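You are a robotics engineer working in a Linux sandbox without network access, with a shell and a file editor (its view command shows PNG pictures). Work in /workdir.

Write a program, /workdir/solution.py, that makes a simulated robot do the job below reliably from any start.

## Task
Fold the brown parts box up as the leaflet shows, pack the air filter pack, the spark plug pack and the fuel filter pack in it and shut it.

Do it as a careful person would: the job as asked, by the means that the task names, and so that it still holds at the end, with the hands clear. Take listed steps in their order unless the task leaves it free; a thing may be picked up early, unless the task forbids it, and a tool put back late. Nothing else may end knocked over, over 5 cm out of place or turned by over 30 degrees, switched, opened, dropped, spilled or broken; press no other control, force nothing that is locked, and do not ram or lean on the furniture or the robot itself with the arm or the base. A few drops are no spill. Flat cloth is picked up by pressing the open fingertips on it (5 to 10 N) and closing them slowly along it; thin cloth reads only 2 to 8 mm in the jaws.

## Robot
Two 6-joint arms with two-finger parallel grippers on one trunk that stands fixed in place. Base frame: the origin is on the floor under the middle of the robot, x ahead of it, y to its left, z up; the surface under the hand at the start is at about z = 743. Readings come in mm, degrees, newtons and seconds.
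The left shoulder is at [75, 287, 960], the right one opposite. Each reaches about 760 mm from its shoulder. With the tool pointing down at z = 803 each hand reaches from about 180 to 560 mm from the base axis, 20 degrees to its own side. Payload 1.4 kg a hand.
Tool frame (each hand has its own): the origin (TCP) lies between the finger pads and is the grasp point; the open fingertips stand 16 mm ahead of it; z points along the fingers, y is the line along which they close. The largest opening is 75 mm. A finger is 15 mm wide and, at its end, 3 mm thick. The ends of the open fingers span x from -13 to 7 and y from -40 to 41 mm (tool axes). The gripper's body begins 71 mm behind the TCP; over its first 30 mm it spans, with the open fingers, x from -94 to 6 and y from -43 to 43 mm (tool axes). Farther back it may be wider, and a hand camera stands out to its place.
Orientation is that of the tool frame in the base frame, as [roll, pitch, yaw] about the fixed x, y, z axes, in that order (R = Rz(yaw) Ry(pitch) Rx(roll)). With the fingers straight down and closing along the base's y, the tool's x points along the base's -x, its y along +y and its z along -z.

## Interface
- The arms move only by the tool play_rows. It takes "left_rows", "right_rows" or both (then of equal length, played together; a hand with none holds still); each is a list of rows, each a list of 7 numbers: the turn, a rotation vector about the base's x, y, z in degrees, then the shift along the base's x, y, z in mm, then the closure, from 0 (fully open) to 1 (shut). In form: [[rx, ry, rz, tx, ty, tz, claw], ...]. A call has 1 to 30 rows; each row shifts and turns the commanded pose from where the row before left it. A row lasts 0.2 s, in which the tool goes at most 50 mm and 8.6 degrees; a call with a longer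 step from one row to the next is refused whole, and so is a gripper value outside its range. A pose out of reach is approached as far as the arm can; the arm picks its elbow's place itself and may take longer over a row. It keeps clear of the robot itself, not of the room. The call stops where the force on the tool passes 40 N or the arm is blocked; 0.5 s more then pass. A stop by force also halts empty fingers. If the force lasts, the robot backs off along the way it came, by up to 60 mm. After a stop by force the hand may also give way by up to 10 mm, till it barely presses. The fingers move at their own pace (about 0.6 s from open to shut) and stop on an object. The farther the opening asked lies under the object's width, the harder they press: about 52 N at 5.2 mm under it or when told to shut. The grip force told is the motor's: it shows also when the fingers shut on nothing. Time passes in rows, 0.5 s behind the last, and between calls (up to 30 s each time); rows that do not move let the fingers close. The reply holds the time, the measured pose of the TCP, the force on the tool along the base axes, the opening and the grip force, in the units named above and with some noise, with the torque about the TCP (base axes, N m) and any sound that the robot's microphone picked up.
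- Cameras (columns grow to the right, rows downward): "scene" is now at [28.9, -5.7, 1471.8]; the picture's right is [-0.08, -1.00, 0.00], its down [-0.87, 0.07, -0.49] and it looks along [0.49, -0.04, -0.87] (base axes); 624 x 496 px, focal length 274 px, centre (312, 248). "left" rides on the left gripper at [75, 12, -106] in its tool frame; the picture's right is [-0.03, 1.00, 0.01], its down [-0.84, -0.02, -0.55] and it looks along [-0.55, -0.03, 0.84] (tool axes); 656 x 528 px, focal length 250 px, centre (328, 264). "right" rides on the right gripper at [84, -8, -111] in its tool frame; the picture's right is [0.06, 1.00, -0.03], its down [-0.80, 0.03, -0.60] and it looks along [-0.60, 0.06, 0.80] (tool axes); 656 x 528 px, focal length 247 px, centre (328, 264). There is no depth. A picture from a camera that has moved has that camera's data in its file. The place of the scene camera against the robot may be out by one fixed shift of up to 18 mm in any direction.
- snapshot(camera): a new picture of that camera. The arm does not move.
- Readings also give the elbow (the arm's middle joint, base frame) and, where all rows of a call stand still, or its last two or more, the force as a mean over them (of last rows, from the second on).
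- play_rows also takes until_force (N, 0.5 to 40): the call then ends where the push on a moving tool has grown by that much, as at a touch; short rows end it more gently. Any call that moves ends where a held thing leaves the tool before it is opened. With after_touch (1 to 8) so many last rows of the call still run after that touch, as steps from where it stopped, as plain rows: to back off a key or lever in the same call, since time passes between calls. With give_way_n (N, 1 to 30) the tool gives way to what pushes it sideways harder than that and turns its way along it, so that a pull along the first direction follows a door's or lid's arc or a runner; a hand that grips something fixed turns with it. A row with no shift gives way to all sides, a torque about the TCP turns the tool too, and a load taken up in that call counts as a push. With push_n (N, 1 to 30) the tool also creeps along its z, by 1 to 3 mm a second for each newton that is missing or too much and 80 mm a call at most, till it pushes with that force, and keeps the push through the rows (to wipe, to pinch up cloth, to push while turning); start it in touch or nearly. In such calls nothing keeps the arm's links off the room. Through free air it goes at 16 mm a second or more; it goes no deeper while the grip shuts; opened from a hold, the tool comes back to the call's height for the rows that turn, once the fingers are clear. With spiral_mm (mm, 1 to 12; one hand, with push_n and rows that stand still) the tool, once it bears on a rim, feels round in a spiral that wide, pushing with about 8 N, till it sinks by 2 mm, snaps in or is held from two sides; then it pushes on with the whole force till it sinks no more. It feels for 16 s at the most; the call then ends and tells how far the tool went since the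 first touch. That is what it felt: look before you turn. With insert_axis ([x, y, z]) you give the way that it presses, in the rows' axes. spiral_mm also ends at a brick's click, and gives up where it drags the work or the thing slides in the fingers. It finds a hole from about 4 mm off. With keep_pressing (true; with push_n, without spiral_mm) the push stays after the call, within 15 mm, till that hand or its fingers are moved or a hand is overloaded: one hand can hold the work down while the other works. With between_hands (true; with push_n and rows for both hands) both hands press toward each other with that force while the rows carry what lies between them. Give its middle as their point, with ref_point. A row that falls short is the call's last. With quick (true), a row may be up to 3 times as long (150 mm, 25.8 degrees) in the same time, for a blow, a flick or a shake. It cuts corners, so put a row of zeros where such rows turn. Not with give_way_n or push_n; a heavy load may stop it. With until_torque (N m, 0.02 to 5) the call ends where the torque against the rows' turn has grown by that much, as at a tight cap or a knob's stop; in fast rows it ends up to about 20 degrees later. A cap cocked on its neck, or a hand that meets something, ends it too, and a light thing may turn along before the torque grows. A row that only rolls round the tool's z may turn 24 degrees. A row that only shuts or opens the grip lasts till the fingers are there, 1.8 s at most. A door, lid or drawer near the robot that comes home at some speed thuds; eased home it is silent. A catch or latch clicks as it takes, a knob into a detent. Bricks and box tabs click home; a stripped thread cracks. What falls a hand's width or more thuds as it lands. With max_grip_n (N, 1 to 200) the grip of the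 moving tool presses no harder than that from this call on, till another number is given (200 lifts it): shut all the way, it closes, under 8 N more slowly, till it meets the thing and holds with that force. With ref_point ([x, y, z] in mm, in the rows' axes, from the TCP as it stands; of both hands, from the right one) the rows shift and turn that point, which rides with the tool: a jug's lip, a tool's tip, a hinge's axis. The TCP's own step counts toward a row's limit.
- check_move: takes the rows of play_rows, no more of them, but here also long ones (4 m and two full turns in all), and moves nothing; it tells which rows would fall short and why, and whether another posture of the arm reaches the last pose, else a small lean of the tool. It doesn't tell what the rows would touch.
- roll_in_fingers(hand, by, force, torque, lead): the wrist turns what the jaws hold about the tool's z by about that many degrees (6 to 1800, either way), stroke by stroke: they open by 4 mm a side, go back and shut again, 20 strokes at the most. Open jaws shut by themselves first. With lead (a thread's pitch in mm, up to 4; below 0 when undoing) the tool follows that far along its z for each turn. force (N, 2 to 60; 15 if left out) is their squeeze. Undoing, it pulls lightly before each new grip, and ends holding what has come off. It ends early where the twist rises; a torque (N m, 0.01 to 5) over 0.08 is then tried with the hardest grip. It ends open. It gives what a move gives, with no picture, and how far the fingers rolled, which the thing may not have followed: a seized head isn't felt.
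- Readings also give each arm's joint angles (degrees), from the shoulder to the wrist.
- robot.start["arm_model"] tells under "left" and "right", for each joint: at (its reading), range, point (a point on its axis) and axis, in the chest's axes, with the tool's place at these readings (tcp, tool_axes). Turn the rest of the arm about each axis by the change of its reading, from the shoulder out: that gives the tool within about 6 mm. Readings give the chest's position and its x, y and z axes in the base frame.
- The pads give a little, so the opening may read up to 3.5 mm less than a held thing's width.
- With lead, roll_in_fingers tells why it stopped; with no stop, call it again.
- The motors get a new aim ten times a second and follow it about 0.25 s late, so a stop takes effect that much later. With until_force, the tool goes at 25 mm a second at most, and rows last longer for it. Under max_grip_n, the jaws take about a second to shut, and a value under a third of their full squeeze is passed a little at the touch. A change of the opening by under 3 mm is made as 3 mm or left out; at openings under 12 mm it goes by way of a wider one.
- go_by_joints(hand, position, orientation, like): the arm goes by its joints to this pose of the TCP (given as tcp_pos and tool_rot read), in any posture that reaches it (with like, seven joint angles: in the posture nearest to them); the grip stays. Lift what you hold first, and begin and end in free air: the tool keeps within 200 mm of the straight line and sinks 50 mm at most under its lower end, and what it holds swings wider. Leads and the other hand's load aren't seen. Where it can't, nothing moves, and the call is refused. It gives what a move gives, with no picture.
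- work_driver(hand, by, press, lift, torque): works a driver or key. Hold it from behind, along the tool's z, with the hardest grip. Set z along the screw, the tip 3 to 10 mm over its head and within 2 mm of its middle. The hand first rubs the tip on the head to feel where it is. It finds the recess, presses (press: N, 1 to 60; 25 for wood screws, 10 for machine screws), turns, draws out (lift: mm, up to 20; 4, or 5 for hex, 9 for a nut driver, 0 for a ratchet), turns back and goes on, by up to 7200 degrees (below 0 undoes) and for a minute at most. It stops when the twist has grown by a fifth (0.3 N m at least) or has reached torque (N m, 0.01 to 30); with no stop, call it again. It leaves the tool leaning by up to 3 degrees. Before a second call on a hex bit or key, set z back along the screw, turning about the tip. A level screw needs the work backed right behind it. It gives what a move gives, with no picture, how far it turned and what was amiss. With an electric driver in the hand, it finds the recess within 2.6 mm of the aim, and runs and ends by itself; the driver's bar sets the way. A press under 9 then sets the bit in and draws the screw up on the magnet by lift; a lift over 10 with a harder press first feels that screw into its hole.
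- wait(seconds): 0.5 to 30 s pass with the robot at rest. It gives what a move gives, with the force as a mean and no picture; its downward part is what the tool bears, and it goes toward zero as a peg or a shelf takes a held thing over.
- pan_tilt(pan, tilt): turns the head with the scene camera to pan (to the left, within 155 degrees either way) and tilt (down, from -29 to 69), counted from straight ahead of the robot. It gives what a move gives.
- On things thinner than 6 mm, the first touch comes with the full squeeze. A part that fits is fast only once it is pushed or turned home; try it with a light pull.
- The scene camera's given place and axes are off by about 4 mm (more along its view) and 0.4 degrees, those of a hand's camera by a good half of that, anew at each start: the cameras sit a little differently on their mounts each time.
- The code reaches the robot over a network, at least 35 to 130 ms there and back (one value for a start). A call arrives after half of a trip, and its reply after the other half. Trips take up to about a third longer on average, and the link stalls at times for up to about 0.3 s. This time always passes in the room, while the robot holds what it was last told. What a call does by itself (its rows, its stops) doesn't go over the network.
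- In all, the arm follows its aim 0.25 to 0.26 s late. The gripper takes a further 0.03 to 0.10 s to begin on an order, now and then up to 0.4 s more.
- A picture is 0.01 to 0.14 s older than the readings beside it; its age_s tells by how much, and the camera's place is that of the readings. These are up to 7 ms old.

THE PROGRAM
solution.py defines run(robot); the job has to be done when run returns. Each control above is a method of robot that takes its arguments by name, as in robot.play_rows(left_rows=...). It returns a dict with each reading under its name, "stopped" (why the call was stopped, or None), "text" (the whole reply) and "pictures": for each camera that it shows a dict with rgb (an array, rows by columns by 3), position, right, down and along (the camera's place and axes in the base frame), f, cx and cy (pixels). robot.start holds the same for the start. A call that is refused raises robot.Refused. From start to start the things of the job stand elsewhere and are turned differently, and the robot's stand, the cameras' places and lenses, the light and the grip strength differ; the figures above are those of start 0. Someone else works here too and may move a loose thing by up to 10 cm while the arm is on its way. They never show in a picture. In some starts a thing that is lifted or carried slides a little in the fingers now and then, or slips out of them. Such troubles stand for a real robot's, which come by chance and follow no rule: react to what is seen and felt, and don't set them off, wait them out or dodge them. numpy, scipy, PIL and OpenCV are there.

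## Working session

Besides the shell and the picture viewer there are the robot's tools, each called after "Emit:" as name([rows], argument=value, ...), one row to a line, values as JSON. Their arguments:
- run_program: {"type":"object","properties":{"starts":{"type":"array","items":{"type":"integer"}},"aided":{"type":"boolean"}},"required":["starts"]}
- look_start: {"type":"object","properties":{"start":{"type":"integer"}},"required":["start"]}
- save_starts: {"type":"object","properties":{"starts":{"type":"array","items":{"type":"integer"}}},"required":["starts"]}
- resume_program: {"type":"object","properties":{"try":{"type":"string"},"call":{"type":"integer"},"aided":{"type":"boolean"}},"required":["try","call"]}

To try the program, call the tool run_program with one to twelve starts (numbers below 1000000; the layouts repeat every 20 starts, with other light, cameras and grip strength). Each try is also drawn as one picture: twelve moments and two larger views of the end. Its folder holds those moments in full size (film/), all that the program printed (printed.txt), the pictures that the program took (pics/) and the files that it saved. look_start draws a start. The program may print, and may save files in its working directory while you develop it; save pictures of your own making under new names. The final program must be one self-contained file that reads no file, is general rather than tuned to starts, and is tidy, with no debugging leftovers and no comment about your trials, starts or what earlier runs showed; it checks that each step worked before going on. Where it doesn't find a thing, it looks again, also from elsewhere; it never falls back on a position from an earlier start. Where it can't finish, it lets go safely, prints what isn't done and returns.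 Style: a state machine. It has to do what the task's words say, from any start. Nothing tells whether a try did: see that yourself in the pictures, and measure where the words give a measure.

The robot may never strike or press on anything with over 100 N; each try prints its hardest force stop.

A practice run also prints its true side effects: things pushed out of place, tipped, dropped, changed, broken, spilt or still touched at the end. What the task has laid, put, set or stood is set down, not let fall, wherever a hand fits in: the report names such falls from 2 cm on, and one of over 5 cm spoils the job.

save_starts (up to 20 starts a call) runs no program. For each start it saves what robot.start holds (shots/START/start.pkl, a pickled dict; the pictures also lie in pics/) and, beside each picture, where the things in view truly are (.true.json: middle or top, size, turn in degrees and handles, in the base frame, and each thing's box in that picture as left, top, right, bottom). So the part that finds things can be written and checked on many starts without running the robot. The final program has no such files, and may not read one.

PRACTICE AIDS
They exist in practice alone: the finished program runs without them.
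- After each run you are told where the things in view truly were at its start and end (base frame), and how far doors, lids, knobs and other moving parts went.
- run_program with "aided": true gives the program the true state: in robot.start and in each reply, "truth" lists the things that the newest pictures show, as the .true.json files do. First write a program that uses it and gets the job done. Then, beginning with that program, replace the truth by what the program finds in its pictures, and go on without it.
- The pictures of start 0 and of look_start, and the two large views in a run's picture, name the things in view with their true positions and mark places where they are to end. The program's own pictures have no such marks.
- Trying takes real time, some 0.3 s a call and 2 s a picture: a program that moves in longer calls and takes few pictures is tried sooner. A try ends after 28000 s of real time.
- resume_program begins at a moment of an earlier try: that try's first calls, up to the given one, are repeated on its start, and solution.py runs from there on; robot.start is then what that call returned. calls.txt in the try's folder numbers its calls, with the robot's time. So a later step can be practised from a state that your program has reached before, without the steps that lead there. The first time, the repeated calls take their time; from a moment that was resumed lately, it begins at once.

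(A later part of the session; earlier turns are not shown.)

```bash
cd /workdir && cat src/arm.py src/work.py
```

```text
# ---- Arms ----

HANDS = ("left", "right")
TIP = np.array([4.0, 0.0, 16.0])     # end of the shut fingers, tool frame
OPENING = 75.0
UP = np.array([0.0, 0.0, 1.0])
LEVEL = np.array([1.0, 1.0, 0.0])
HAND_CORNERS = np.array([[0, 86, -80], [0, -86, -80], [110, 0, -106], [100, 30, -135], [100, -30, -135], [-110, 0, -80]], float)
TRUNK = (152.0, 410.0, 922.0)        # the robot's body reaches this far ahead, sideways and up
PLAY = 0.14
SAG = 1.5
STIFFNESS = np.array([80.0, 75.0, 80.0, 13.0, 10.0, 10.0])


class Trouble(Exception):
    """A step cannot be carried out."""


def first(results):
    return next((r for r in results if r is not None), None)


def between(A, B, t):
    return pose(A[:3, 3] + (B[:3, 3] - A[:3, 3]) * t, rot(rotvec(B[:3, :3] @ A[:3, :3].T) * t) @ A[:3, :3])


def gap(A, B):
    return np.linalg.norm(B[:3, 3] - A[:3, 3]), np.linalg.norm(rotvec(B[:3, :3] @ A[:3, :3].T))


def tool_at(point, R, local=TIP):
    """Tool pose with orientation R that puts a point of the tool at the given place."""
    return pose(np.asarray(point, float) - R @ local, R)


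def near_trunk(T):
    return (np.abs(apply(T, HAND_CORNERS)) < TRUNK).all(1).any()


class Way:
    """A way point: true tool pose, closure, and the force that the fingertips are to exert there."""

    def __init__(self, T=None, claw=None, push=None, at=TIP, step=None, rows=1, exact=True):
        self.T, self.claw, self.push, self.at, self.step, self.rows = T, claw, push, at, step, rows
        self.exact = exact               # if not, what lies out of reach on the way there is left out
        self.also = None                 # a second point and its force


class Arm:
    """One arm: its readings, its commanded pose and the calibration that links them to the truth."""

    def __init__(self, name, start):
        self.name = name
        self.side = 1 if name == "left" else -1
        chest = pose(start["chest position"], np.array(start["chest axes"]).T)
        self.chain = Chain(start["arm_model"][name], chest)
        self.base_offset = np.zeros(6)   # true joint angles less their readings, over all postures
        self.offset = np.zeros(6)        # and in the present one
        self.mount = np.zeros(6)         # the camera's shift and turn on its bracket
        self.claw = 0.0
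        self.swing = 0.0                 # way the first joint last turned, for its play
        self.q_read = None
        self.read(start)
        self.sync(np.zeros(6))
        self.doubt = 0.0

    def read(self, reply):
        n = self.name
        q = np.array(reply[n + "_joint angles"], float)[JOINTS]
        if self.q_read is not None:
            self.swing = float(np.clip(self.swing + (q[0] - self.q_read[0]) / PLAY, -1, 1))
        self.q_read = q
        R = Rot.from_euler("xyz", reply[n + "_tool_rot"], degrees=True).as_matrix()
        self.as_read = pose(reply[n + "_tcp_pos"], R)
        self.force = np.array(reply.get(n + "_mean force", reply[n + "_contact_force"]), float)
        self.width = float(reply[n + "_grip_width"])

    def sync(self, push):
        """Reckons the commanded pose from the readings, after a call that fell short."""
        self.q, self.push, self.doubt = self.q_read.copy(), push, 1.0
        self.aim = self.chain.fk(self.q + self.wind_up(self.q, push))

    def trim(self):
        """In free air, draws a commanded pose that is in doubt toward the measured one."""
        share = 1.0 if gap(self.aim, self.as_read)[0] > 10 else self.doubt
        self.aim, self.doubt = between(self.aim, pose(UP * SAG) @ self.as_read, share), share / (1 + share)

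    def wind_up(self, q, push):
        """How far to command the soft joints past q so that the fingertips push with this force."""
        if not np.any(push):
            return np.zeros(6)
        T, points, axes = self.chain.frames(q)
        torque = (np.cross(axes, T[:3, 3] - points) @ push[:3] + axes @ push[3:]) / 1000
        return np.degrees(torque / STIFFNESS)

    def state(self):
        _, points, axes = self.chain.frames(self.q_read)
        return points, axes, self.as_read.copy(), self.swing

    def true_pose(self, state=None, offset=None):
        points, axes, T, swing = state or self.state()
        dq = (self.offset if offset is None else offset) - np.array([PLAY * swing, 0, 0, 0, 0, 0])
        for j in range(5, -1, -1):
            T = turn_about(points[j], axes[j], dq[j]) @ T
        return T

    def goal(self):
        """Where the tool truly is if it has reached its command."""
        return self.chain.fk(self.q + self.offset)

    def solve(self, T, q=None):
        """Commanded joint angles for a true pose, or None if out of reach."""
        q, miss = self.chain.ik(T, (self.q if q is None else q) + self.offset)
        q = q - self.offset
        return q if miss < 0.5 and self.chain.margin(q) > 0.5 and q[2] > 8 and not near_trunk(T) else None

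    def leans(self, T, local, most):
        """The pose, and then the same leaned more and more about a point of the tool, the way that eases the reach."""
        point = apply(T, local)
        toward = (self.chain.point[0] - point) * LEVEL
        axis = unit(np.cross(UP, toward)) if np.linalg.norm(toward) > 370 else np.array([0.0, 1.0, 0.0])
        return (turn_about(point, axis, angle) @ T for angle in np.arange(0, most + 1, 2.0))

    def solve_anew(self, T):
        """The same, from the usual elbow-up posture."""
        shoulder = self.chain.point[0]
        wrist = apply(T, [-44, 0, -190]) - shoulder
        heading = np.degrees(np.arctan2(wrist[1], wrist[0]))
        turn = heading * np.sign(self.chain.axis[0][2])
        for roll in (0, 80, -80):
            q = self.solve(T, np.array([turn, 45, 85, 50, 90, roll], float))
            if q is not None:
                return q
        return None


class Rig:
    """The robot, moved in calibrated coordinates."""

    def __init__(self, robot):
        self.robot = robot
        self.arm = {h: Arm(h, robot.start) for h in HANDS}
        self.clicks = 0
        self.stopped = None
        self.carrying = False            # a card that gives way between the jaws is not a lost load

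    def take(self, reply):
        for arm in self.arm.values():
            arm.read(reply)
        self.stopped = reply["stopped"]
        self.clicks += sum(line.count("click") for line in reply["text"].splitlines() if line.startswith("heard"))
        return reply

    def play(self, tracks, **options):
        """Plays lists of (joint angles, closure, push), one entry a row. False if the robot stopped short."""
        done, count = 0, max(map(len, tracks.values()))
        while done < count:
            rows, entry = {h: [] for h in tracks}, []
            while done < count:
                states = {h: track[min(done, len(track) - 1)] for h, track in tracks.items()}
                ends = {h: self.arm[h].chain.fk(q + self.arm[h].wind_up(q, push)) for h, (q, _, push) in states.items()}
                shift, turn = np.max([gap(self.arm[h].aim, T) for h, T in ends.items()], 0)
                pieces = int(max(shift / 48, turn / 8.3) / (3 if options.get("quick") else 1)) + 1
                if len(entry) + pieces > 30:
                    break
                for h, T in ends.items():
                    arm = self.arm[h]
                    arm.q, arm.claw, arm.push = states[h]
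                    step = np.r_[rotvec(T[:3, :3] @ arm.aim[:3, :3].T), T[:3, 3] - arm.aim[:3, 3]] / pieces
                    rows[h] += [[*step.tolist(), float(np.clip(arm.claw, 0, 1))]] * pieces
                    arm.aim = T
                done += 1
                entry += [done] * pieces
            reply = self.take(self.robot.play_rows(**{h + "_rows": r for h, r in rows.items()}, **options))
            if self.stopped or "out of reach" in reply["text"]:
                for h in {*tracks, *re.findall(r"stopped in row \d+ \((left|right)", reply["text"])}:
                    self.arm[h].sync(self.arm[h].push * (not self.stopped))
                slipped = re.search(r"row (\d+).*held thing left", reply["text"])
                if self.carrying or not slipped:
                    return False
                done = entry[min(int(slipped.group(1)), len(entry)) - 1]
                done -= done == count and len(entry) > 1
        return True

    def track(self, hand, points, step=30.0, turn=6.0):
        """Rows through way points, in straight pieces."""
        arm = self.arm[hand]
        T, q, c, F = arm.goal(), arm.q, arm.claw, arm.push
        out = []
        for w in points:
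            goal = T if w.T is None else w.T
            c1 = c if w.claw is None else w.claw
            F1 = np.zeros(6) if w.push is None else np.r_[w.push, np.cross(goal[:3, :3] @ w.at, w.push)]
            if w.also:
                F1 = F1 + np.r_[w.also[1], np.cross(goal[:3, :3] @ w.also[0], w.also[1])]
            shift, angle = gap(T, goal)
            n = max(int(max(shift / (w.step or step), angle / turn, np.linalg.norm((F1 - F)[:3]) / 5) - 1e-6) + 1, w.rows)
            for k in range(1, n + 1):
                reached = first(arm.solve(P, q) for P in arm.leans(between(T, goal, k / n), w.at, 8 if w.exact else 20))
                if reached is None and w.exact and shift + angle > 0.1:
                    raise Trouble(f"the {hand} hand cannot reach {np.round(goal[:3, 3])}")
                q = q if reached is None else reached
                out.append((q, c + (c1 - c) * k / n, F + (F1 - F) * k / n))
            T, c, F = goal, c1, F1
        return out

    def move(self, hand, points, step=30.0, turn=6.0, **options):
        return self.play({hand: self.track(hand, points, step, turn)}, **options)

    def joint_track(self, hand, q_goal, claw=None):
        """Rows that turn the joints evenly, bowed out as far as it takes to pass the robot's body."""
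        arm = self.arm[hand]
        middle = (arm.q + q_goal) / 2

        def curve(n):
            return [arm.q + (q_goal - arm.q) * t + 4 * t * (1 - t) * bow for t in np.linspace(0, 1, n + 1)]

        for out in range(0, 81, 20):
            bow = arm.chain.ik(pose([out, 0, out / 2]) @ arm.chain.fk(middle), middle)[0] - middle
            if not any(near_trunk(arm.chain.fk(q + arm.offset)) for q in curve(14)[1:-1]):
                break
        n = 1
        while True:
            Ts = [arm.chain.fk(q) for q in curve(n)]
            worst = max(max(d / 40, a / 7.5) for d, a in map(gap, Ts, Ts[1:]))
            if worst <= 1:
                return [(q, arm.claw if claw is None else claw, np.zeros(6)) for q in curve(n)[1:]]
            n = max(n + 1, int(n * worst))

    def grip(self, hand, claw, **options):
        return self.play({hand: [(self.arm[hand].q, claw, self.arm[hand].push)] * 2}, **options)

    def rest(self, seconds=0.5):
        self.take(self.robot.wait(seconds=seconds))

    def look(self, camera):
        picture = self.robot.snapshot(camera=camera)["pictures"][camera]
        return View(picture, self.arm.get(camera))


# ---- The workplace ----

BENCH_Z = 742.0
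SAFE = 120.0         # fingertip height over the card at which the hands travel
PARKED = (250, 420, 970)
DRAG_FLEX = 3.0      # how far a dragged fingertip trails its readings
WORK_POSES = [(396, -85, 0)] + [(x, y, yaw) for x in range(380, 409, 4) for y in range(-125, -44, 10) for yaw in range(-6, 7, 2)]
FAR_STANDS = ((-45, (15, 10), (0, (10, 100), 170)), (-10, (25, 0), (40, (-110, 200), 120)))
NEAR_STANDS = ((-45, (15, 10), (0, (10, 100), 150)), (-90, (0, 10), (100, (-80, 80), 70)),
               (0, (10, 0), (-30, (-110, 140), 80)), (-90, (0, 25), (-100, (-30, 30), 60)))


def hand_frame(yaw=0.0, lean=(0.0, 0.0)):
    """Tool orientation: turned by yaw about the vertical, then its fingers swung toward +x and +y by lean."""
    return rot([lean[1], -lean[0], 0]) @ rz(yaw) @ DOWN


def open_finger(R, toward, opening=OPENING):
    """Tip of the open finger that lies toward this direction."""
    return np.array([3.0, np.sign(R[:, 1] @ toward) * opening / 2, 16.0])


def set_of(angle):
    """The angle to which a crease springs back from a fold."""
    return max(0.0, 0.54 * (angle - 9))


def panel_length(name):
    """How far a panel reaches from its crease."""
    _, point, away, outline = PANELS[name]
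    return float(((np.array(outline) - point) @ away).max())


class Crease:
    """Polar coordinates about a panel's crease, in the box frame."""

    def __init__(self, name, angles, along=0.0):
        parent, point, away, _ = PANELS[name]
        T = panel_poses(angles)[parent]
        self.origin = apply(T, [*(np.array(point) + along * np.abs(away[::-1])), 0])
        self.out, self.up = T[:3, :3] @ [*away, 0], T[:3, 2]

    def radial(self, angle):
        return self.out * np.cos(np.radians(angle)) + self.up * np.sin(np.radians(angle))

    def tangent(self, angle):
        return self.radial(angle + 90)

    def point(self, angle, radius, off=THICK / 2):
        """A point on the panel's outer face."""
        return self.origin + radius * self.radial(angle) - off * self.tangent(angle)

    def polar(self, p, off=THICK / 2):
        a, b = (p - self.origin) @ self.out, (p - self.origin) @ self.up
        radius = np.hypot(a, b)
        return (np.degrees(np.arctan2(b, a) + off / radius) + 90) % 360 - 90, radius


class Stance:
    """How a hand stands to a panel that it pushes with the finger lying toward the given direction."""

    def __init__(self, R, toward, radius, width=OPENING, press=0.0, lift=0.0):
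        self.R, self.radius, self.width, self.press, self.lift = R, radius, width, press, lift
        self.finger = open_finger(R, toward, width)


class Workplace:
    """The two hands at the box. The box frame has x away from the robot and y toward the lid."""

    def __init__(self, robot):
        self.rig = Rig(robot)
        self.arm = self.rig.arm
        self.scene_fix = np.zeros(6)
        self.bench = None
        self.box = pose([0, 0, BENCH_Z])
        self.angles = dict.fromkeys(NAMES[1:], 0.0)
        self.flip = np.eye(3)            # mirrors the tool where the box frame is a mirrored one
        self.fore, self.aft = "right", "left"

    def set_box(self, place):
        mirrored = np.cos(np.radians(place[3])) < 0
        self.box = flat_pose(place) @ np.diag([-1.0 if mirrored else 1.0, 1, 1, 1])
        self.flip = np.diag([1.0, -1.0 if mirrored else 1.0, 1.0])
        self.fore, self.aft = ("left", "right") if mirrored else ("right", "left")

    @staticmethod
    def place_of(box):
        return np.r_[box[:3, 3], np.degrees(np.arctan2(-box[0, 1], box[1, 1]))]

    def before_robot(self, x, y, yaw):
        """A box frame before the robot, with y and yaw counted toward the lid's side."""
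        return np.diag([1.0, self.flip[1, 1], 1, 1]) @ flat_pose([x, y, self.box[2, 3], yaw])

    def other(self, hand):
        return self.aft if hand == self.fore else self.fore

    def end(self, hand):
        """The way along the box's y that this hand's shoulder lies."""
        return -1 if hand == self.fore else 1

    def across(self, hand, lean_x=0.0, lean_in=0.0):
        """Orientation with the jaws across the box and the camera toward the hand's shoulder."""
        return hand_frame(-90 * self.end(hand), (lean_x, -lean_in * self.end(hand)))

    def way(self, p, R, local=TIP, push=None, claw=None, frame=None, **more):
        """A way point given in the box frame."""
        B = self.box if frame is None else frame
        A, local = B[:3, :3], self.flip @ local
        return Way(tool_at(apply(B, p), A @ R @ self.flip, local), claw, None if push is None else A @ push, local, **more)

    def tip(self, hand, local=TIP):
        return apply(inv(self.box) @ self.arm[hand].true_pose(), self.flip @ local)

    # Moving about

    def leaning(self, hand, T):
        """The pose, leaned as far as it takes to reach it."""
        arm = self.arm[hand]
        return next((P for P in arm.leans(T, TIP, 40) if arm.solve_anew(P) is not None), T)

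    def rise(self, hand, height=SAFE):
        T = self.arm[hand].goal()
        lack = self.box[2, 3] + height - apply(T, TIP)[2]
        if lack > 1:
            self.rig.move(hand, [Way(T), Way(self.leaning(hand, pose(UP * lack) @ T), exact=False)])

    def fly(self, hand, T, claw=None):
        q = self.arm[hand].solve_anew(T)
        if q is None:
            raise Trouble(f"the {hand} hand cannot reach {np.round(T[:3, 3])}")
        if not self.rig.play({hand: self.rig.joint_track(hand, q, claw)}) and self.rig.stopped:
            raise Trouble(f"the {hand} hand was stopped on its way: {self.rig.stopped}")
        self.arm[hand].trim()

    def hover(self, hand, p, R, local=TIP, claw=None, height=40.0, safe=SAFE):
        """Takes the hand up, over and down to stand above a point."""
        self.rise(hand, safe)
        self.fly(hand, self.leaning(hand, self.way([p[0], p[1], max(safe, p[2] + height)], R, local).T), claw)
        self.rig.move(hand, [self.way(p + UP * height, R, local, exact=False), Way(rows=1)])

    def park(self, *hands, claw=None, safe=SAFE, spot=PARKED):
        tracks = {}
        for hand in hands:
            arm = self.arm[hand]
            q = arm.solve_anew(pose(np.multiply(spot, (1, arm.side, 1)), DOWN))
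            if np.abs(q - arm.q).max() > 4 or claw not in (None, arm.claw):
                self.rise(hand, safe)
                tracks[hand] = self.rig.joint_track(hand, q, claw)
        if tracks and self.rig.play(tracks):
            for hand in tracks:
                self.arm[hand].trim()

    def hold(self, hand, xy, R, force=25.0):
        """Presses the shut fingers on a flat panel."""
        p = np.array([*xy, THICK / 2])
        self.hover(hand, p, R, claw=1.0, height=45.0)
        for share in (1.0, 0.8, 0.6):
            if self.rig.move(hand, [self.way(p + UP * 6, R), self.way(p - UP * 2, R, rows=2), self.way(p, R, push=-UP * force * share)]):
                break
        note("hold", hand, self.tip(hand) - p, self.arm[hand].force)
        if not -28 < self.tip(hand)[2] < 10:
            raise Trouble("the holding finger does not rest on the card")

    def let_go(self, hand):
        """Eases a press off and lifts the hand a little."""
        T = self.arm[hand].goal()
        self.rig.move(hand, [Way(T), Way(pose(UP * 30) @ T, step=6, exact=False)])

    def withdraw(self, hand):
        """Lets go of whatever the hand presses or pinches and takes it clear."""
        arm = self.arm[hand]
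        if self.tip(hand)[2] < SAFE + 60:
            self.rig.move(hand, [Way(arm.true_pose(), exact=False), Way(claw=max(0.0, 1 - (arm.width + 20) / OPENING)), Way(rows=3)], max_grip_n=200)
            self.let_go(hand)
        self.park(hand)

    def steer(self, hand, steps, lag=np.zeros(3)):
        """Takes a fingertip through (point, orientation, fingertip, closure) steps, making up for how far it yields."""
        for p, R, local, claw in steps:
            self.rig.move(hand, [self.way(p + lag, R, local, claw=claw, step=10, rows=2)])
            lag = np.clip(lag + 0.8 * (p - self.tip(hand, local)), -15, 15)
        return lag

    # Looking

    def look(self, camera):
        view = self.rig.look(camera)
        view.fix, view.bench = self.scene_fix, self.bench
        for hand in set(HANDS) - {camera}:
            view.hide(self.arm[hand])
        return view

    def look_around(self):
        """Pictures of the head camera, one way after the other, and then again with the hands elsewhere."""
        for spot in (PARKED, (300, 170, 1010)):
            self.park(*HANDS, spot=spot)
            for pan, tilt in ((0, 62), (35, 62), (-35, 62), (0, 48), (70, 62), (-70, 62)):
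                self.rig.take(self.rig.robot.pan_tilt(pan=pan, tilt=tilt))
                yield self.look("scene")

    def fit(self, view, slid, loose, guess):
        """Fits the box's place, the hand's errors and the loose fold angles to a picture; gives the share that fits, and these."""
        base, start = view.arm.base_offset if view.arm else np.zeros(6), {**self.angles, **guess}

        def model(x):
            angles = {**start, **{n: start[n] + d for n, d in zip(loose, x[9:])}}
            return self.box @ pose([x[0], x[1], 0], rz(x[2])), base + x[3:9], angles

        def poses(x):
            box, offset, angles = model(x)
            return inv(view.camera(offset)) @ box @ stacked_poses(angles)

        sigma = np.r_[slid, slid, slid / 2.5, 2 * WANDER_SIGMA, [8.0] * len(loose)]
        x = np.zeros(len(sigma))
        for reach in ((24, 16, 10, 5, 3) if view.arm else (9, 6, 4, 3, 3))[0 if slid > 4 else 2:]:
            matches, sought = match_edges(view, poses(x), reach)
            x, e = gauss_newton(lambda x: misses(view, poses(x), matches), x, 0, sigma, max(0.6, reach / 5))
        return (np.abs(e) < 1.2).sum() / max(sought, 40), *model(x)

    def locate(self, view, slid=3.0, loose=(), guesses=({},)):
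        """Takes over the best fit from some first guesses, if it is good; gives its share."""
        share, box, offset, angles = max((self.fit(view, slid, loose, guess) for guess in guesses), key=lambda fit: fit[0])
        note("locate", view.name, round(share, 2), (inv(self.box) @ box)[:2, 3], {n: round(angles[n]) for n in loose})
        if share > 0.45:
            self.box, self.angles = box, angles
            if view.arm:
                view.arm.offset = offset
        return share

    def sight_box(self, hand, slid=3.0, loose=(), guesses=({},)):
        """Makes sure of the box's place just before a hand works on it."""
        view, unsure = self.look(hand), [name for name, angle in self.angles.items() if 0 < angle < 45 or name in loose]
        share = self.locate(view, slid, loose, guesses)
        if share < 0.55 and max(share, self.locate(view, 8.0, unsure, guesses)) < 0.35:
            raise Trouble("the box is not where it was")

    def sight_panel(self, hand, name):
        """The same, together with the angle of a panel that may or may not have stayed up."""
        self.sight_box(hand, 5.0, [name], [{name: 2.0}, {name: max(20.0, self.angles[name])}])

    def judge(self, view, ranges):
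        """The fold angles, out of a range for each of some panels, that fit a picture best."""
        choices = [dict(zip(ranges, angles)) for angles in itertools.product(*ranges.values())]
        shapes = [{**self.angles, **choice} for choice in choices]
        to_camera, panels = inv(view.camera()) @ self.box, [NAMES.index(name) for name in ranges]
        edges = np.array([edge_evidence(view, to_camera @ stacked_poses(shape), panels) for shape in shapes])
        best = choices[np.argmax(0.15 * edges - 100 * region_costs(view, self.box, shapes))]
        note("judge", view.name, best)
        return best

    def confirm(self, hand, name):
        """Looks, if need be a second time from elsewhere, whether a panel has stayed where it was folded to."""
        for again in (False, True):
            if again:
                self.rise(hand, SAFE + 60)
            view = self.look(hand)
            self.locate(view)
            seen = self.judge(view, {name: range(-45 * ("ear" in name), 121, 5)})[name]
            if seen > self.angles[name] - 25:
                return
        self.angles[name] = seen
        raise Trouble(f"the panel {name} stands at only {seen} degrees")

    def find_box(self):
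        """Finds the box with the head camera; gives the picture."""
        known, folded = self.place_of(self.box), any(self.angles.values())

        def fitting(place):
            self.set_box(place)
            return self.fit(view, 7.0, (), {})[0]

        for view in self.look_around():
            found, share = find_blank(view, known[2], self.angles, known[3], 30 if folded else 180)
            note("blank", found, share)
            self.set_box(max(known, found, key=fitting) if folded else found)
            if share > 0.25 and (self.locate(view, 7.0) > 0.45 if self.bench else Survey(self.arm, found, self.scene_fix).add(view)):
                return view
            self.set_box(known)
        raise Trouble("the box is not to be seen")

    def calibrate(self, view, frame, stands):
        """Finds the hands' and cameras' errors from pictures of the flat blank, beginning with the head camera's."""
        survey = Survey(self.arm, self.place_of(self.box), self.scene_fix)
        survey.add(view)
        for hand in (self.aft, self.fore):
            e, seen = self.end(hand), 0
            for yaw, lean, (x, y, z) in stands:
                self.fly(hand, self.leaning(hand, self.way((x, y[e > 0], z), hand_frame(yaw * e, (lean[0], -lean[1] * e)), frame=frame).T), 0.0)
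                self.rig.rest()
                seen += survey.add(self.look(hand))
            self.park(hand)
            note("calibrate", hand, seen, self.arm[hand].offset, self.arm[hand].mount, survey.place)
            if seen < len(stands) / 2:
                raise Trouble(f"the {hand} camera does not see the box where it was")
        self.scene_fix = survey.scene
        self.set_box(survey.place)

    # Sliding the card

    def choose_work_pose(self):
        """The pose in both hands' reach at which the bench bears the box, nothing is in the way and no edge to be pried lies on the bench's edge."""
        pried = np.array([[-149.5, -20, 0], [-137.5, 235, 0], [-25, -193.5, 0], [0, 333.5, 0]])
        borne = np.array([[-80, -20, 0], [-70, 235, 0], [-15, -125, 0], [0, 265, 0]])
        swept = np.vstack([OUTLINE[::6] + 15 * OUTWARD[::6], [[130, 400, 0], [130, -270, 0], [60, 400, 0]]])

        def cost(place):
            B = self.before_robot(*place)
            return (np.linalg.norm((np.array(place) - WORK_POSES[0]) * [1, 0.3, 2]) + 1.5 * np.maximum(0, 20 - abs(self.bench.depth(apply(B, pried)) - 5)).sum()
                    + 6 * max(0, 16 - self.bench.depth(apply(B, borne)).min()) + 3 * max(0, 12 - self.bench.room(apply(B, swept)).min()))

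        return self.before_robot(*min(WORK_POSES, key=cost))

    def on_the_way(self, goal, t):
        """The box frame part way to a goal, turning about the blank's middle."""
        middle = pose([0, 70, 0])
        return self.box @ middle @ between(np.eye(4), inv(self.box @ middle) @ goal @ middle, t) @ inv(middle)

    def drag_spot(self, hand, frames):
        """A spot on the card and an orientation with which this hand can follow it through the frames."""
        level = self.before_robot(0, 0, 0)
        rows = (255, 220, 190) if hand == self.aft else (-165, -110, -45)
        places = [(x, y) for x in (0, -60, 60, -115) for y in rows if abs(x) < 90 or y > -130]
        for lean in (5, 20, -12, 32):
            for x, y in [(0, max(rows[1], -10))] if any(self.angles.values()) else places:
                R, spots = self.across(hand, lean, 15), np.array([apply(B, [x, y, THICK / 2]) for B in frames])
                ways = [self.way(apply(inv(level), p) + d, R, frame=level) for p in spots for d in ((20, -20 * self.end(hand), 0), (-25, 0, 45))]
                if self.bench.depth(spots).min() > 20 and all(self.arm[hand].solve_anew(w.T) is not None for w in ways):
                    return (x, y), self.box[:3, :3].T @ level[:3, :3] @ R
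        return None

    def slide(self, goal, hands=HANDS):
        """Drags the card toward a new pose under pressing fingertips; the one with the shorter way presses less, or it would brake."""
        for part in (1.0, 0.5, 0.25):
            grips = {hand: self.drag_spot(hand, [self.on_the_way(goal, t * part) for t in (0, 0.5, 1)]) for hand in hands}
            if all(grips.values()):
                break
        else:
            raise Trouble("the flat box lies out of reach")
        spots = {hand: np.array([*grips[hand][0], THICK / 2]) for hand in hands}

        def spot(hand, t):
            return apply(inv(self.box) @ self.on_the_way(goal, t * part), spots[hand])

        length = {hand: np.linalg.norm(spot(hand, 1) - spots[hand]) for hand in hands}
        heading = {hand: (spot(hand, 1) - spots[hand]) / max(length[hand], 8.0) for hand in hands}
        force = {hand: 4 + 9 * length[hand] / max(length.values()) for hand in hands}
        drag = {hand: 0.4 * force[hand] * heading[hand] for hand in hands}
        note("slide", part, [g[0] for g in grips.values()])
        for hand in hands:
            self.hold(hand, *grips[hand], force[hand])
            spots[hand] = self.tip(hand) * LEVEL + UP * THICK / 2
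        legs = int(max(length.values()) / 40) + 1
        for shares in np.split(np.linspace(0, 1, 4 * legs + 1)[1:], legs) + [(1, 1)] * 3:
            self.rig.play({hand: self.rig.track(hand, [self.way(spot(hand, t), grips[hand][1], push=drag[hand] - UP * force[hand], exact=False)
                                                       for t in shares]) for hand in hands})
            for hand in hands:
                drag[hand] += 0.12 * (spot(hand, shares[-1]) + DRAG_FLEX * heading[hand] - self.tip(hand)) * LEVEL
                drag[hand] /= max(1.0, np.linalg.norm(drag[hand]) / (0.9 * force[hand]))
        note("slid", *[(heading[h] * length[h])[:2] for h in hands], *[d[:2] for d in drag.values()], *[(spot(h, 1) - self.tip(h))[:2] for h in hands], *[self.arm[h].force for h in hands])
        for hand in hands:
            p, R = self.tip(hand) * LEVEL + UP * THICK / 2, grips[hand][1]
            self.rig.move(hand, [self.way(p, R, push=-UP * force[hand], rows=2, exact=False), self.way(p, R), self.way(p + UP * 45, R, exact=False)])
```

```bash
cd /workdir && cat src/fold.py
```

```text
# ---- Folding ----

FRONT_WALL = np.array([0, -78.0, 28.0])
PIN = 27.0           # force with which a finger pins the card
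PRIED = 10.0         # angle from which a fingertip fits under a panel


def sign_of(name):
    return {"+": 1, "-": -1}.get(name[-1], 0)


def lid_lifting(a):
    return Stance(hand_frame(0, (0, -38)), (0, -1, 0), np.interp(a, (10, 50, 90), (197, 190, 172)), 0.0)


def lid_closing(a):
    return Stance(hand_frame(0, (0, -36)), (0, -1, 0), min(116, 53 / np.sin(np.radians(max(a, 1)))), np.interp(a, (5, 25), (0, OPENING)))


class Folder(Workplace):
    """The folding moves."""

    def pry(self, name, hand, along, tilt=36.0):
        """Gives a flat panel its first set: one finger pins its parent while the other lifts its edge, briskly, before that creeps off."""
        crease, arm = Crease(name, self.angles, along), self.arm[hand]
        spot = crease.origin + crease.out * (panel_length(name) / 2 + 34.5 - OPENING) + UP * THICK / 2

        def R(a):
            return hand_frame(0, crease.out[:2] * a) @ DOWN @ upright

        def pin(a, width, down, lift, **more):
            way = self.way(spot, R(a), open_finger(R(0), -crease.out, width), -UP * down, **more)
            way.also = (self.flip @ open_finger(R(0), crease.out, width), self.box[:3, :3] @ crease.tangent(a) * lift)
            return way

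        for lean in range(0, 19, 3):
            upright = self.across(hand, 0, lean) if sign_of(name) else hand_frame(0, (lean, 0))
            if arm.solve_anew(pose([6, 0, 0]) @ pin(-2.5, OPENING, 0, 0).T) is not None:
                break
        finger = open_finger(R(0), -crease.out)
        self.hover(hand, spot, R(0), finger, claw=0.0)
        self.sight_box(hand)
        for rows, outer, grip in ((5, 6, 20), (5, 6, 20), (3, 10, 24), (5, 10, 20), (2, 10, 24), (5, 6, 20)):
            self.rig.move(hand, [self.way(spot + UP * 9, R(-2.5), finger), pin(-2.5, OPENING, 0, 0, rows=3)])
            self.rig.move(hand, [pin(-2.5, OPENING, PIN - 2 - outer, -4 - outer, rows=3)])
            self.rig.move(hand, [pin(-2.5, OPENING - 10, PIN + 6 - outer, -outer, claw=0.4, rows=n) for n in (1, 6)], max_grip_n=grip)
            note("pry", lean, arm.width, end="")
            steps = [pin(a, arm.width - a ** 2 / 200, PIN, min(a, 5.0), exact=False) for a in np.linspace(0, tilt, rows + 1)]
            self.rig.play({hand: [self.rig.track(hand, [step])[-1] for step in steps]}, quick=rows < 5)
            note("", arm.width, end="")
            self.rig.move(hand, [pin(tilt - 4, OPENING, PIN - 5, 2, claw=0.0, exact=False), pin(5, OPENING, 10, 0, exact=False), pin(5, OPENING, 0, 0),
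                                 self.way(spot + UP * 40, R(0), finger, exact=False), Way(rows=1)], max_grip_n=200)
            self.sight_panel(hand, name)
            note(" saw", round(self.angles[name]), end=" ")
            note.truth(self, hand)
            if self.angles[name] >= PRIED:
                return self.rise(hand)
        raise Trouble(f"the edge of the panel {name} does not stay up")

    def on_arc(self, crease, stance, angle, force=0.0, behind=5.0, wider=0.0, **more):
        s = stance(angle)
        push = crease.tangent(angle - behind) * force - crease.radial(angle - behind) * s.press
        return self.way(crease.point(angle, s.radius + wider) + UP * s.lift, s.R, s.finger, push, 1 - s.width / OPENING, **more)

    def crank(self, hand, crease, stance, stop, force=1.5, most=16.0, stride=16.0):
        """Pushes a panel round its crease, with as much force as it asks for; gives the finger's angle and the force, none if it slipped off."""
        angle, wider = crease.polar(self.tip(hand, stance(0).finger))[0], 0.0
        for _ in range(36):
            aim = min(angle + stride, stop + 4)
            s = stance(aim)
            self.rig.move(hand, [self.on_arc(crease, stance, aim, force, max(5.0, 0.6 * (aim - angle)), wider, rows=2)])
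            angle, radius = crease.polar(self.tip(hand, s.finger))
            wider = float(np.clip(wider + 0.6 * (s.radius - 2 - radius), -8 * (s.press > 0), 14 * (s.press == 0)))
            note("%.0f/%.0f/%.0f" % (angle, force, radius - s.radius), end="")
            if angle > aim + 35:
                return angle, 0.0
            if angle > stop - 2 or force >= most:
                break
            force = float(np.clip(force + np.clip(0.15 * (aim - angle - 3), -1.5, 2.0), 0.0, most))
        note()
        return angle, force

    def overfold(self, name, hand, along, stop, most):
        """Folds a pried panel over its parent and lets it spring back."""
        crease, length, s = Crease(name, self.angles, along), panel_length(name), sign_of(name)

        def stance(a):
            radius, press = length - 11 * np.sin(np.radians(np.clip(a + 10, 0, 90))), np.interp(a, (25, 60), (3, 0))
            if s == 0:
                return Stance(hand_frame(0, (0, -np.interp(a, (60, 150), (36, 20)))), -crease.out, radius, 0.0, press)
            R = self.across(hand, -s * np.interp(a, (40, 100), (10, 7)), np.interp(a, (40, 120), (18, 28)))
            return Stance(R, crease.out, radius, OPENING, press)

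        outset, edge = stance(0), crease.point(0, length * np.cos(np.radians(self.angles[name])))
        self.hover(hand, edge + crease.out * 14, outset.R, outset.finger, 1 - outset.width / OPENING)
        self.sight_panel(hand, name)
        self.rig.move(hand, [self.way(edge + crease.out * 14 + UP * 6, outset.R, outset.finger, exact=False),
                             self.way(edge + crease.out * 8, outset.R, outset.finger, rows=2, exact=False),
                             self.way(edge, outset.R, outset.finger, -crease.out * 3, rows=3, exact=False)])
        angle, force = self.crank(hand, crease, stance, stop, 2.0, most)
        note.truth(self, hand)
        self.rig.move(hand, [self.on_arc(crease, stance, a, min(force, 6) * max(0, a - 80) / 100) for a in np.arange(angle - 8, 60, -10)])
        self.rise(hand)
        if force < 1:
            self.angles[name] = 6.0
            raise Trouble(f"the finger has missed the panel {name}")
        self.angles[name] = set_of(min(angle + 10, 176))
        if angle < stop - 18:
            self.angles[name] = min(self.angles[name], 45.0)
            raise Trouble(f"the panel {name} has stuck at {angle:.0f} degrees")

    def fold_side(self, name):
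        s = sign_of(name)
        hand, holder = (self.fore, self.aft)[::s]
        self.park(hand)
        self.hold(holder, (-45 * s, 40 * s), self.across(holder, 15 if s > 0 else -8, 35), PIN)
        self.overfold(name, hand, -55 * s, 158.0 if s > 0 else 148.0, 16.0)
        self.angles.update({"fear" + name[-1]: -12.0, "bear" + name[-1]: -12.0})
        self.spread(name, hand, 112)
        self.park(hand)
        self.let_go(holder)

    def spread(self, side, hand, reach):
        """Leans a side outward a little, so that its ears swing clear of the floor."""
        s, y = sign_of(side), 55 * self.end(hand)
        R = self.across(hand, 10 * s, 26)
        self.hover(hand, np.array([68 * s, y, 38]), R, claw=1.0)
        self.rig.move(hand, [self.way((x * s, y, z), R, step=10, rows=2) for x, z in ((68, 38), (reach, 150 - reach), (reach, 150 - reach), (88, 40), (88, 70))])
        self.angles[side] = 73.0

    def fold_ear(self, name, hand, stop):
        """Leads an ear round by its lower edge, far enough that it stays square to its side, and stands that side up."""
        s, e, side = sign_of(name), self.end(hand), "side" + name[-1]
        crease = Crease(name, {side: 90}, s * (96.5 + 11))

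        def stance(a):
            R = self.across(hand, -s * np.interp(a, (50, 120), (9, 0)), 26)
            return Stance(R, (s, 0, 0), np.interp(a, (20, 90, 160), (48, 35, 40)), lift=np.interp(a, (10, 80, 150), (0, 8, 3)))

        outset = stance(0)
        self.hover(hand, crease.point(-70, outset.radius), outset.R, outset.finger, claw=0.0, height=65)
        self.sight_box(hand, loose=(side, name))
        self.rig.move(hand, [self.on_arc(crease, stance, a, step=20, exact=False) for a in (-70, -55, -40)])
        angle, _ = self.crank(hand, crease, stance, stop, 1.0, 6.0)
        note.truth(self, hand)
        self.angles[name] = set_of(angle + 10)
        R = self.across(hand, 3 * s, 26)
        nudge = ((122, 100, 25), (122, 62, 30), (95, 62, 30), (104, 62, 30), (106, 62, 70))
        self.rig.move(hand, [self.on_arc(crease, stance, a) for a in (135, 115, 95, 70, 45, 15) if a < angle]
                      + [self.way((s * x, e * y, z), R, outset.finger, step=15) for x, y, z in nudge])
        self.angles[side] = 86.0
        self.rise(hand)
        if angle < stop - 25:
            self.spread(side, hand, 118)
            raise Trouble(f"the ear {name} has stuck at {angle:.0f} degrees")
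        self.confirm(hand, name)

    def raise_front(self):
        """Scoops the inner wall into the jaws, lifts the front wall by it and moves the grip down past the wall's narrow top."""
        hand, wall, inner = self.fore, Crease("front", {}), Crease("inner", self.angles)
        front, rim = self.angles["front"], self.angles["rim"]

        def scooping(a):
            return Stance(hand_frame(0, (0, 36)), (0, -1, 0), np.interp(a, (0, 50), (50, 41)), 40.0, np.interp(a, (25, 50), (2, 0)))

        def pinched(front, depth, force=0.0, **more):
            slope = max(front, 54)
            p = apply(panel_poses({"front": front, "inner": slope - front})["inner"], [0, depth - 193.5, 0])
            return self.way(p, hand_frame(0, (0, 90 - slope)), push=wall.tangent(front) * force, **more)

        outset, edge = scooping(0), inner.point(self.angles["inner"], 52) - UP * 16
        edge[2] = max(edge[2], 0)
        self.hover(hand, edge - (0, 16, 0), outset.R, outset.finger, 1 - outset.width / OPENING)
        self.sight_panel(hand, "inner")
        self.rig.move(hand, [self.way(edge - (0, 16, -2), outset.R, outset.finger), self.way(edge + (0, 6, 0), outset.R, outset.finger, (0, 2, 0), rows=3)])
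        self.crank(hand, inner, scooping, 52 - front - rim, 1.0, 8.0, 12.0)
        self.rig.move(hand, [pinched(front, 38, claw=0.75, step=10), Way(claw=1.0), Way(rows=3)], max_grip_n=200)
        note("pinch", self.arm[hand].width, self.tip(hand), end="")
        note.truth(self, hand)
        if self.arm[hand].width < 1:
            raise Trouble("the inner wall is not between the fingers")
        self.rig.move(hand, [pinched(a, 38, 4.5, rows=2) for a in np.linspace(front, 90, 7)[1:]])
        note("carried", self.arm[hand].width, np.array(wall.polar(self.tip(hand), 0)), end="")
        note.truth(self, hand)
        self.rig.move(hand, [pinched(75, 38, 2.0), pinched(60, 38), pinched(48, 38), Way(claw=0.25), Way(rows=4), pinched(48, 64, step=10), Way(rows=2)])
        note("slid", self.arm[hand].width, np.array(wall.polar(self.tip(hand), 0)), end="")
        note.truth(self, hand)
        self.angles.update(front=48.0, inner=20.0)

    def crease_rim(self):
        """Folds the wall's top over a fingertip; the jaws hold the weaker crease beside it straight."""
        hand, wall = self.fore, Crease("front", {})

        def pinched(front, rim, **more):
            return self.way(wall.point(front, np.interp(rim, (50, 90), (49, 52)), 0), hand_frame(0, (0, 90 - front - rim)), **more)

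        self.rig.move(hand, [pinched(50, 4), Way(claw=1.0, rows=4), Way(rows=3)])
        note("pinch", self.arm[hand].width, np.array(wall.polar(self.tip(hand), 0)), end="")
        note.truth(self, hand)
        force, angle = 5.0, 50.0
        for front, rim in [(45, 15), (40, 30), (35, 45), (30, 60), (25, 75), (20, 88)] + [(16, 100)] * 5:
            self.rig.move(hand, [pinched(front, rim, push=-wall.tangent(angle) * force, rows=3)])
            angle = wall.polar(self.tip(hand), 0)[0]
            note("rim", rim, round(force), self.arm[hand].width, np.array(wall.polar(self.tip(hand), 0)), end="")
            note.truth(self, hand)
            force = float(np.clip(force + np.clip(0.3 * (angle - front), -3, 4), 0, 24))
            if rim + front - angle > 94:
                break
        if self.arm[hand].width < 1:
            raise Trouble("the top of the front wall has slipped out of the fingers")
        self.rig.move(hand, [pinched(40, 55), Way(claw=0.6, rows=3), self.way(wall.point(40, 53) + (0, 15, 75), hand_frame())])
        self.angles.update(front=40.0, rim=47.0, inner=15.0)

    def roll_front(self):
        """Rolls the inner wall down over the ears with one finger while the other stands the front wall up."""
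        hand, roll = self.fore, Crease("rim", {"front": 90})
        roll.origin = roll.origin + (0, 3.5, 2.5)

        def rolling(a):
            lean = np.interp(a, (60, 90, 160), (40, 28, 0))
            R, p = hand_frame(0, (0, lean)), roll.point(a, 43)
            width = (p[1] + 83.5) / np.cos(np.radians(lean))
            push = (0, np.interp(a, (70, 115), (2.5, 0)), np.interp(a, (60, 115), (-1, -4)))
            return self.way(p, R, open_finger(R, (0, 1, 0), width), push, 1 - width / OPENING, rows=3)

        R = hand_frame(0, (0, 45))
        finger = open_finger(R, (0, 1, 0), 50)
        self.hover(hand, np.array([0, -150, 72.0]), R, finger, 1 - 50 / OPENING)
        for y, z, force in ((-150, 72, 0), (-115, 74, 1), (-90, 78, 2), (-68, 79, 2.5), (-49, 79, 3)):
            self.rig.move(hand, [self.way((0, y, z), R, finger, (0, force, 0), step=8)])
            note("roll", y, self.tip(hand, finger), end="")
            note.truth(self, hand)
        for angles in ((70, 90), (115, 130, 145)):
            self.rig.move(hand, [rolling(a) for a in angles], max_grip_n=25)
            note("roll", angles, self.tip(hand), end="")
            note.truth(self, hand)
        self.rig.move(hand, [self.way((0, -70, 9), hand_frame(), push=-UP * 3, rows=3)])
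        for grip, lean in ((25, 0), (200, 0), (200, 8), (200, 16)):
            if self.arm[hand].width > 12 and self.tip(hand)[2] < 36:
                self.rig.move(hand, [self.way((0, -77, 10), hand_frame(0, (0, lean)), claw=1.0, rows=2), Way(rows=5)], max_grip_n=grip)
                note("pinch", self.arm[hand].width, self.tip(hand), end="")
                note.truth(self, hand)
        if not 4 < self.arm[hand].width < 14 or self.tip(hand)[2] > 30:
            raise Trouble("the front wall is not rolled up between the fingers")
        self.angles.update(dict.fromkeys(("front", "rim", "inner", "fear+", "fear-", "side+", "side-"), 90.0))

    def latch_front(self):
        """Rocks the pinched front wall until both its tabs have clicked into their slots."""
        hand = self.fore
        p = np.array([0, -77.0, max(14.0, self.tip(hand)[2])])
        for lean, down, grip in ((0, 20, 200), (-6, 20, 200), (-12, 20, 200), (-12, 20, 25), (-17, 22, 25)):
            if self.rig.clicks >= 2:
                break
            way = self.way(p, hand_frame(0, (0, lean)), claw=1.0, push=-UP * down, rows=3)
            self.rig.move(hand, [way, way], max_grip_n=grip)
            note("latch", lean, self.arm[hand].width, self.tip(hand), self.rig.clicks)
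        self.rig.move(hand, [self.way(p, hand_frame(), push=-UP * 8, rows=3), Way(claw=0.5, push=-UP * 4, rows=3), Way(rows=2)], max_grip_n=200)
        self.rise(hand)

    def press_down(self, hand, p, R, force):
        """Presses the shut fingers on a point; gives the height at which they come to rest."""
        self.rig.move(hand, [self.way(p + UP * 25, R), self.way(p, R, step=6), self.way(p, R, push=-UP * force, rows=3), self.way(p, R, push=-UP * force, rows=2)])
        height = self.tip(hand)[2]
        note("press", self.tip(hand))
        self.let_go(hand)
        return height

    def clamp(self):
        """Holds the tray by its front wall."""
        hand = self.fore
        self.hover(hand, FRONT_WALL, hand_frame(), claw=0.55, height=55)
        self.sight_box(hand)
        self.rig.move(hand, [self.way(FRONT_WALL, hand_frame(), step=15), Way(claw=1.0, rows=4), Way(rows=3),
                             self.way(FRONT_WALL, hand_frame(0, (0, -3)), push=-UP * 15)], max_grip_n=200)
        note("wall", self.arm[hand].width)
        if not 4 < self.arm[hand].width < 14:
            raise Trouble("the front wall is not between the fingers")

    def unclamp(self):
        self.rig.move(self.fore, [self.way(FRONT_WALL, hand_frame()), Way(claw=0.55, rows=3), self.way(FRONT_WALL + UP * 55, hand_frame())])

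    def fold_lid_panel(self, name):
        s = sign_of(name)
        self.park(self.aft)
        self.hold(self.fore, (-40 * s, 160 if s else 170), self.across(self.fore, 5 + 8 * s, 32))
        self.overfold(name, self.aft, 255 * abs(s), 176.0 if s else 120.0, 9.0)
        self.let_go(self.fore)

    def lift_lid(self):
        """Gives the back wall its first set by lifting the lid at its flap."""
        hand, back = self.aft, Crease("back", {})
        grasp = Crease("flap", {}).point(self.angles["flap"], 24, 0)

        def carried(a, lean=None, **more):
            return self.way(back.point(a, 206.5, 0), hand_frame(0, (0, min(a, 12) if lean is None else lean)), np.array([0, 0, 24.0]), **more)

        self.hover(hand, grasp, hand_frame(), claw=0.25)
        self.rig.move(hand, [self.way((*grasp[:2], 8), hand_frame()), carried(0, claw=1.0, rows=4), Way(rows=9)], max_grip_n=15)
        note("flap", self.arm[hand].width)
        self.rig.move(hand, [carried(a) for a in range(4, 53, 4)])
        held = self.arm[hand].width > 1
        note("flap", self.arm[hand].width)
        note.truth(self, self.fore)
        self.rig.move(hand, [carried(a) for a in range(46, 19, -6)] + [carried(18, 0), carried(18, 0, claw=0.6, rows=3)])
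        self.rig.move(hand, [self.way((0, 255, 155), hand_frame())], max_grip_n=200)
        if not held:
            raise Trouble("the flap has slipped out of the fingers")
        self.angles["back"] = 18.0

    def raise_back(self):
        """Folds the back wall up with a finger under the lid, and leaves that finger there."""
        hand, back, lid, R = self.aft, Crease("back", {}), Crease("lid", {"back": 90}), lid_lifting(0).R
        self.fly(hand, self.leaning(hand, self.way((0, 330, 150), R).T), 1.0)
        self.rig.move(hand, [self.way((0, 310, 8), R, exact=False), self.on_arc(back, lid_lifting, 2, rows=3)])
        self.crank(hand, back, lid_lifting, 95, 0.5, 5.0, 6.0)
        self.crank(hand, lid, lid_closing, max(24, self.angles["lid"] + 10), 1.5, 6.0, 7.0)
        note.truth(self, self.fore)
        self.rig.move(hand, [self.on_arc(back, lid_lifting, a) for a in (90, 80, 70, 60)])
        self.angles.update(back=52.0, lid=max(12.0, self.angles["lid"]))

    def swing_lid(self):
        """Swings the lid over; the front hand then takes it between its fingers and tucks the flap in."""
        hand, guide = self.aft, self.fore
        back, lid = Crease("back", {}), Crease("lid", {"back": 90})
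        slope = hand_frame(0, (0, 45))

        def fork(a, radius, width, lean):
            R = hand_frame(0, (0, lean))
            return lid.point(a, radius), R, open_finger(R, (0, 1, 0), width), 1 - width / OPENING

        self.rig.move(guide, [self.way((0, -100, 75), slope, claw=1.0), self.way((0, -95, 46), slope), self.way((0, -85.5, 45), slope, rows=2)])
        self.rig.move(hand, [self.on_arc(back, lid_lifting, a, 0.5) for a in range(65, 100, 5)]
                      + [self.on_arc(lid, lid_closing, a, 1.5) for a in range(18, 63, 4)])
        note.truth(self, guide)
        p, R, finger, claw = fork(44, 140, OPENING, 12)
        self.rig.move(guide, [self.way((0, -125, 55), slope), self.way((0, -130, 175), R), self.way(p + UP * 15, R, finger, claw=claw, rows=3)])
        lag = self.steer(guide, [fork(a, 140, OPENING, 8) for a in (56, 64, 67, 67)])
        self.rig.move(hand, [self.way((0, 85, 38), lid_closing(0).R, claw=1.0, rows=6)])
        lag = self.steer(guide, [fork(66, 141, 48, 8), fork(66, 130, 46, 12), fork(66, 118, 44, 18)] + [fork(65, r, 44, 20) for r in (109, 103, 103)], lag)
        note("lag", lag)
        note.truth(self, guide)
        lag = self.steer(guide, [fork(a, 103, 44, 20) for a in (70, 74, 77, 78)], lag)
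        note("lag", lag)
        note.truth(self, guide)
        self.steer(guide, [fork(79, 109, 60, 16), fork(79, 113, OPENING, 10)], lag * UP)
        note.truth(self, guide)
        self.let_go(hand)
        self.let_go(guide)
        self.angles.update(back=87, lid=84, flap=90)
```

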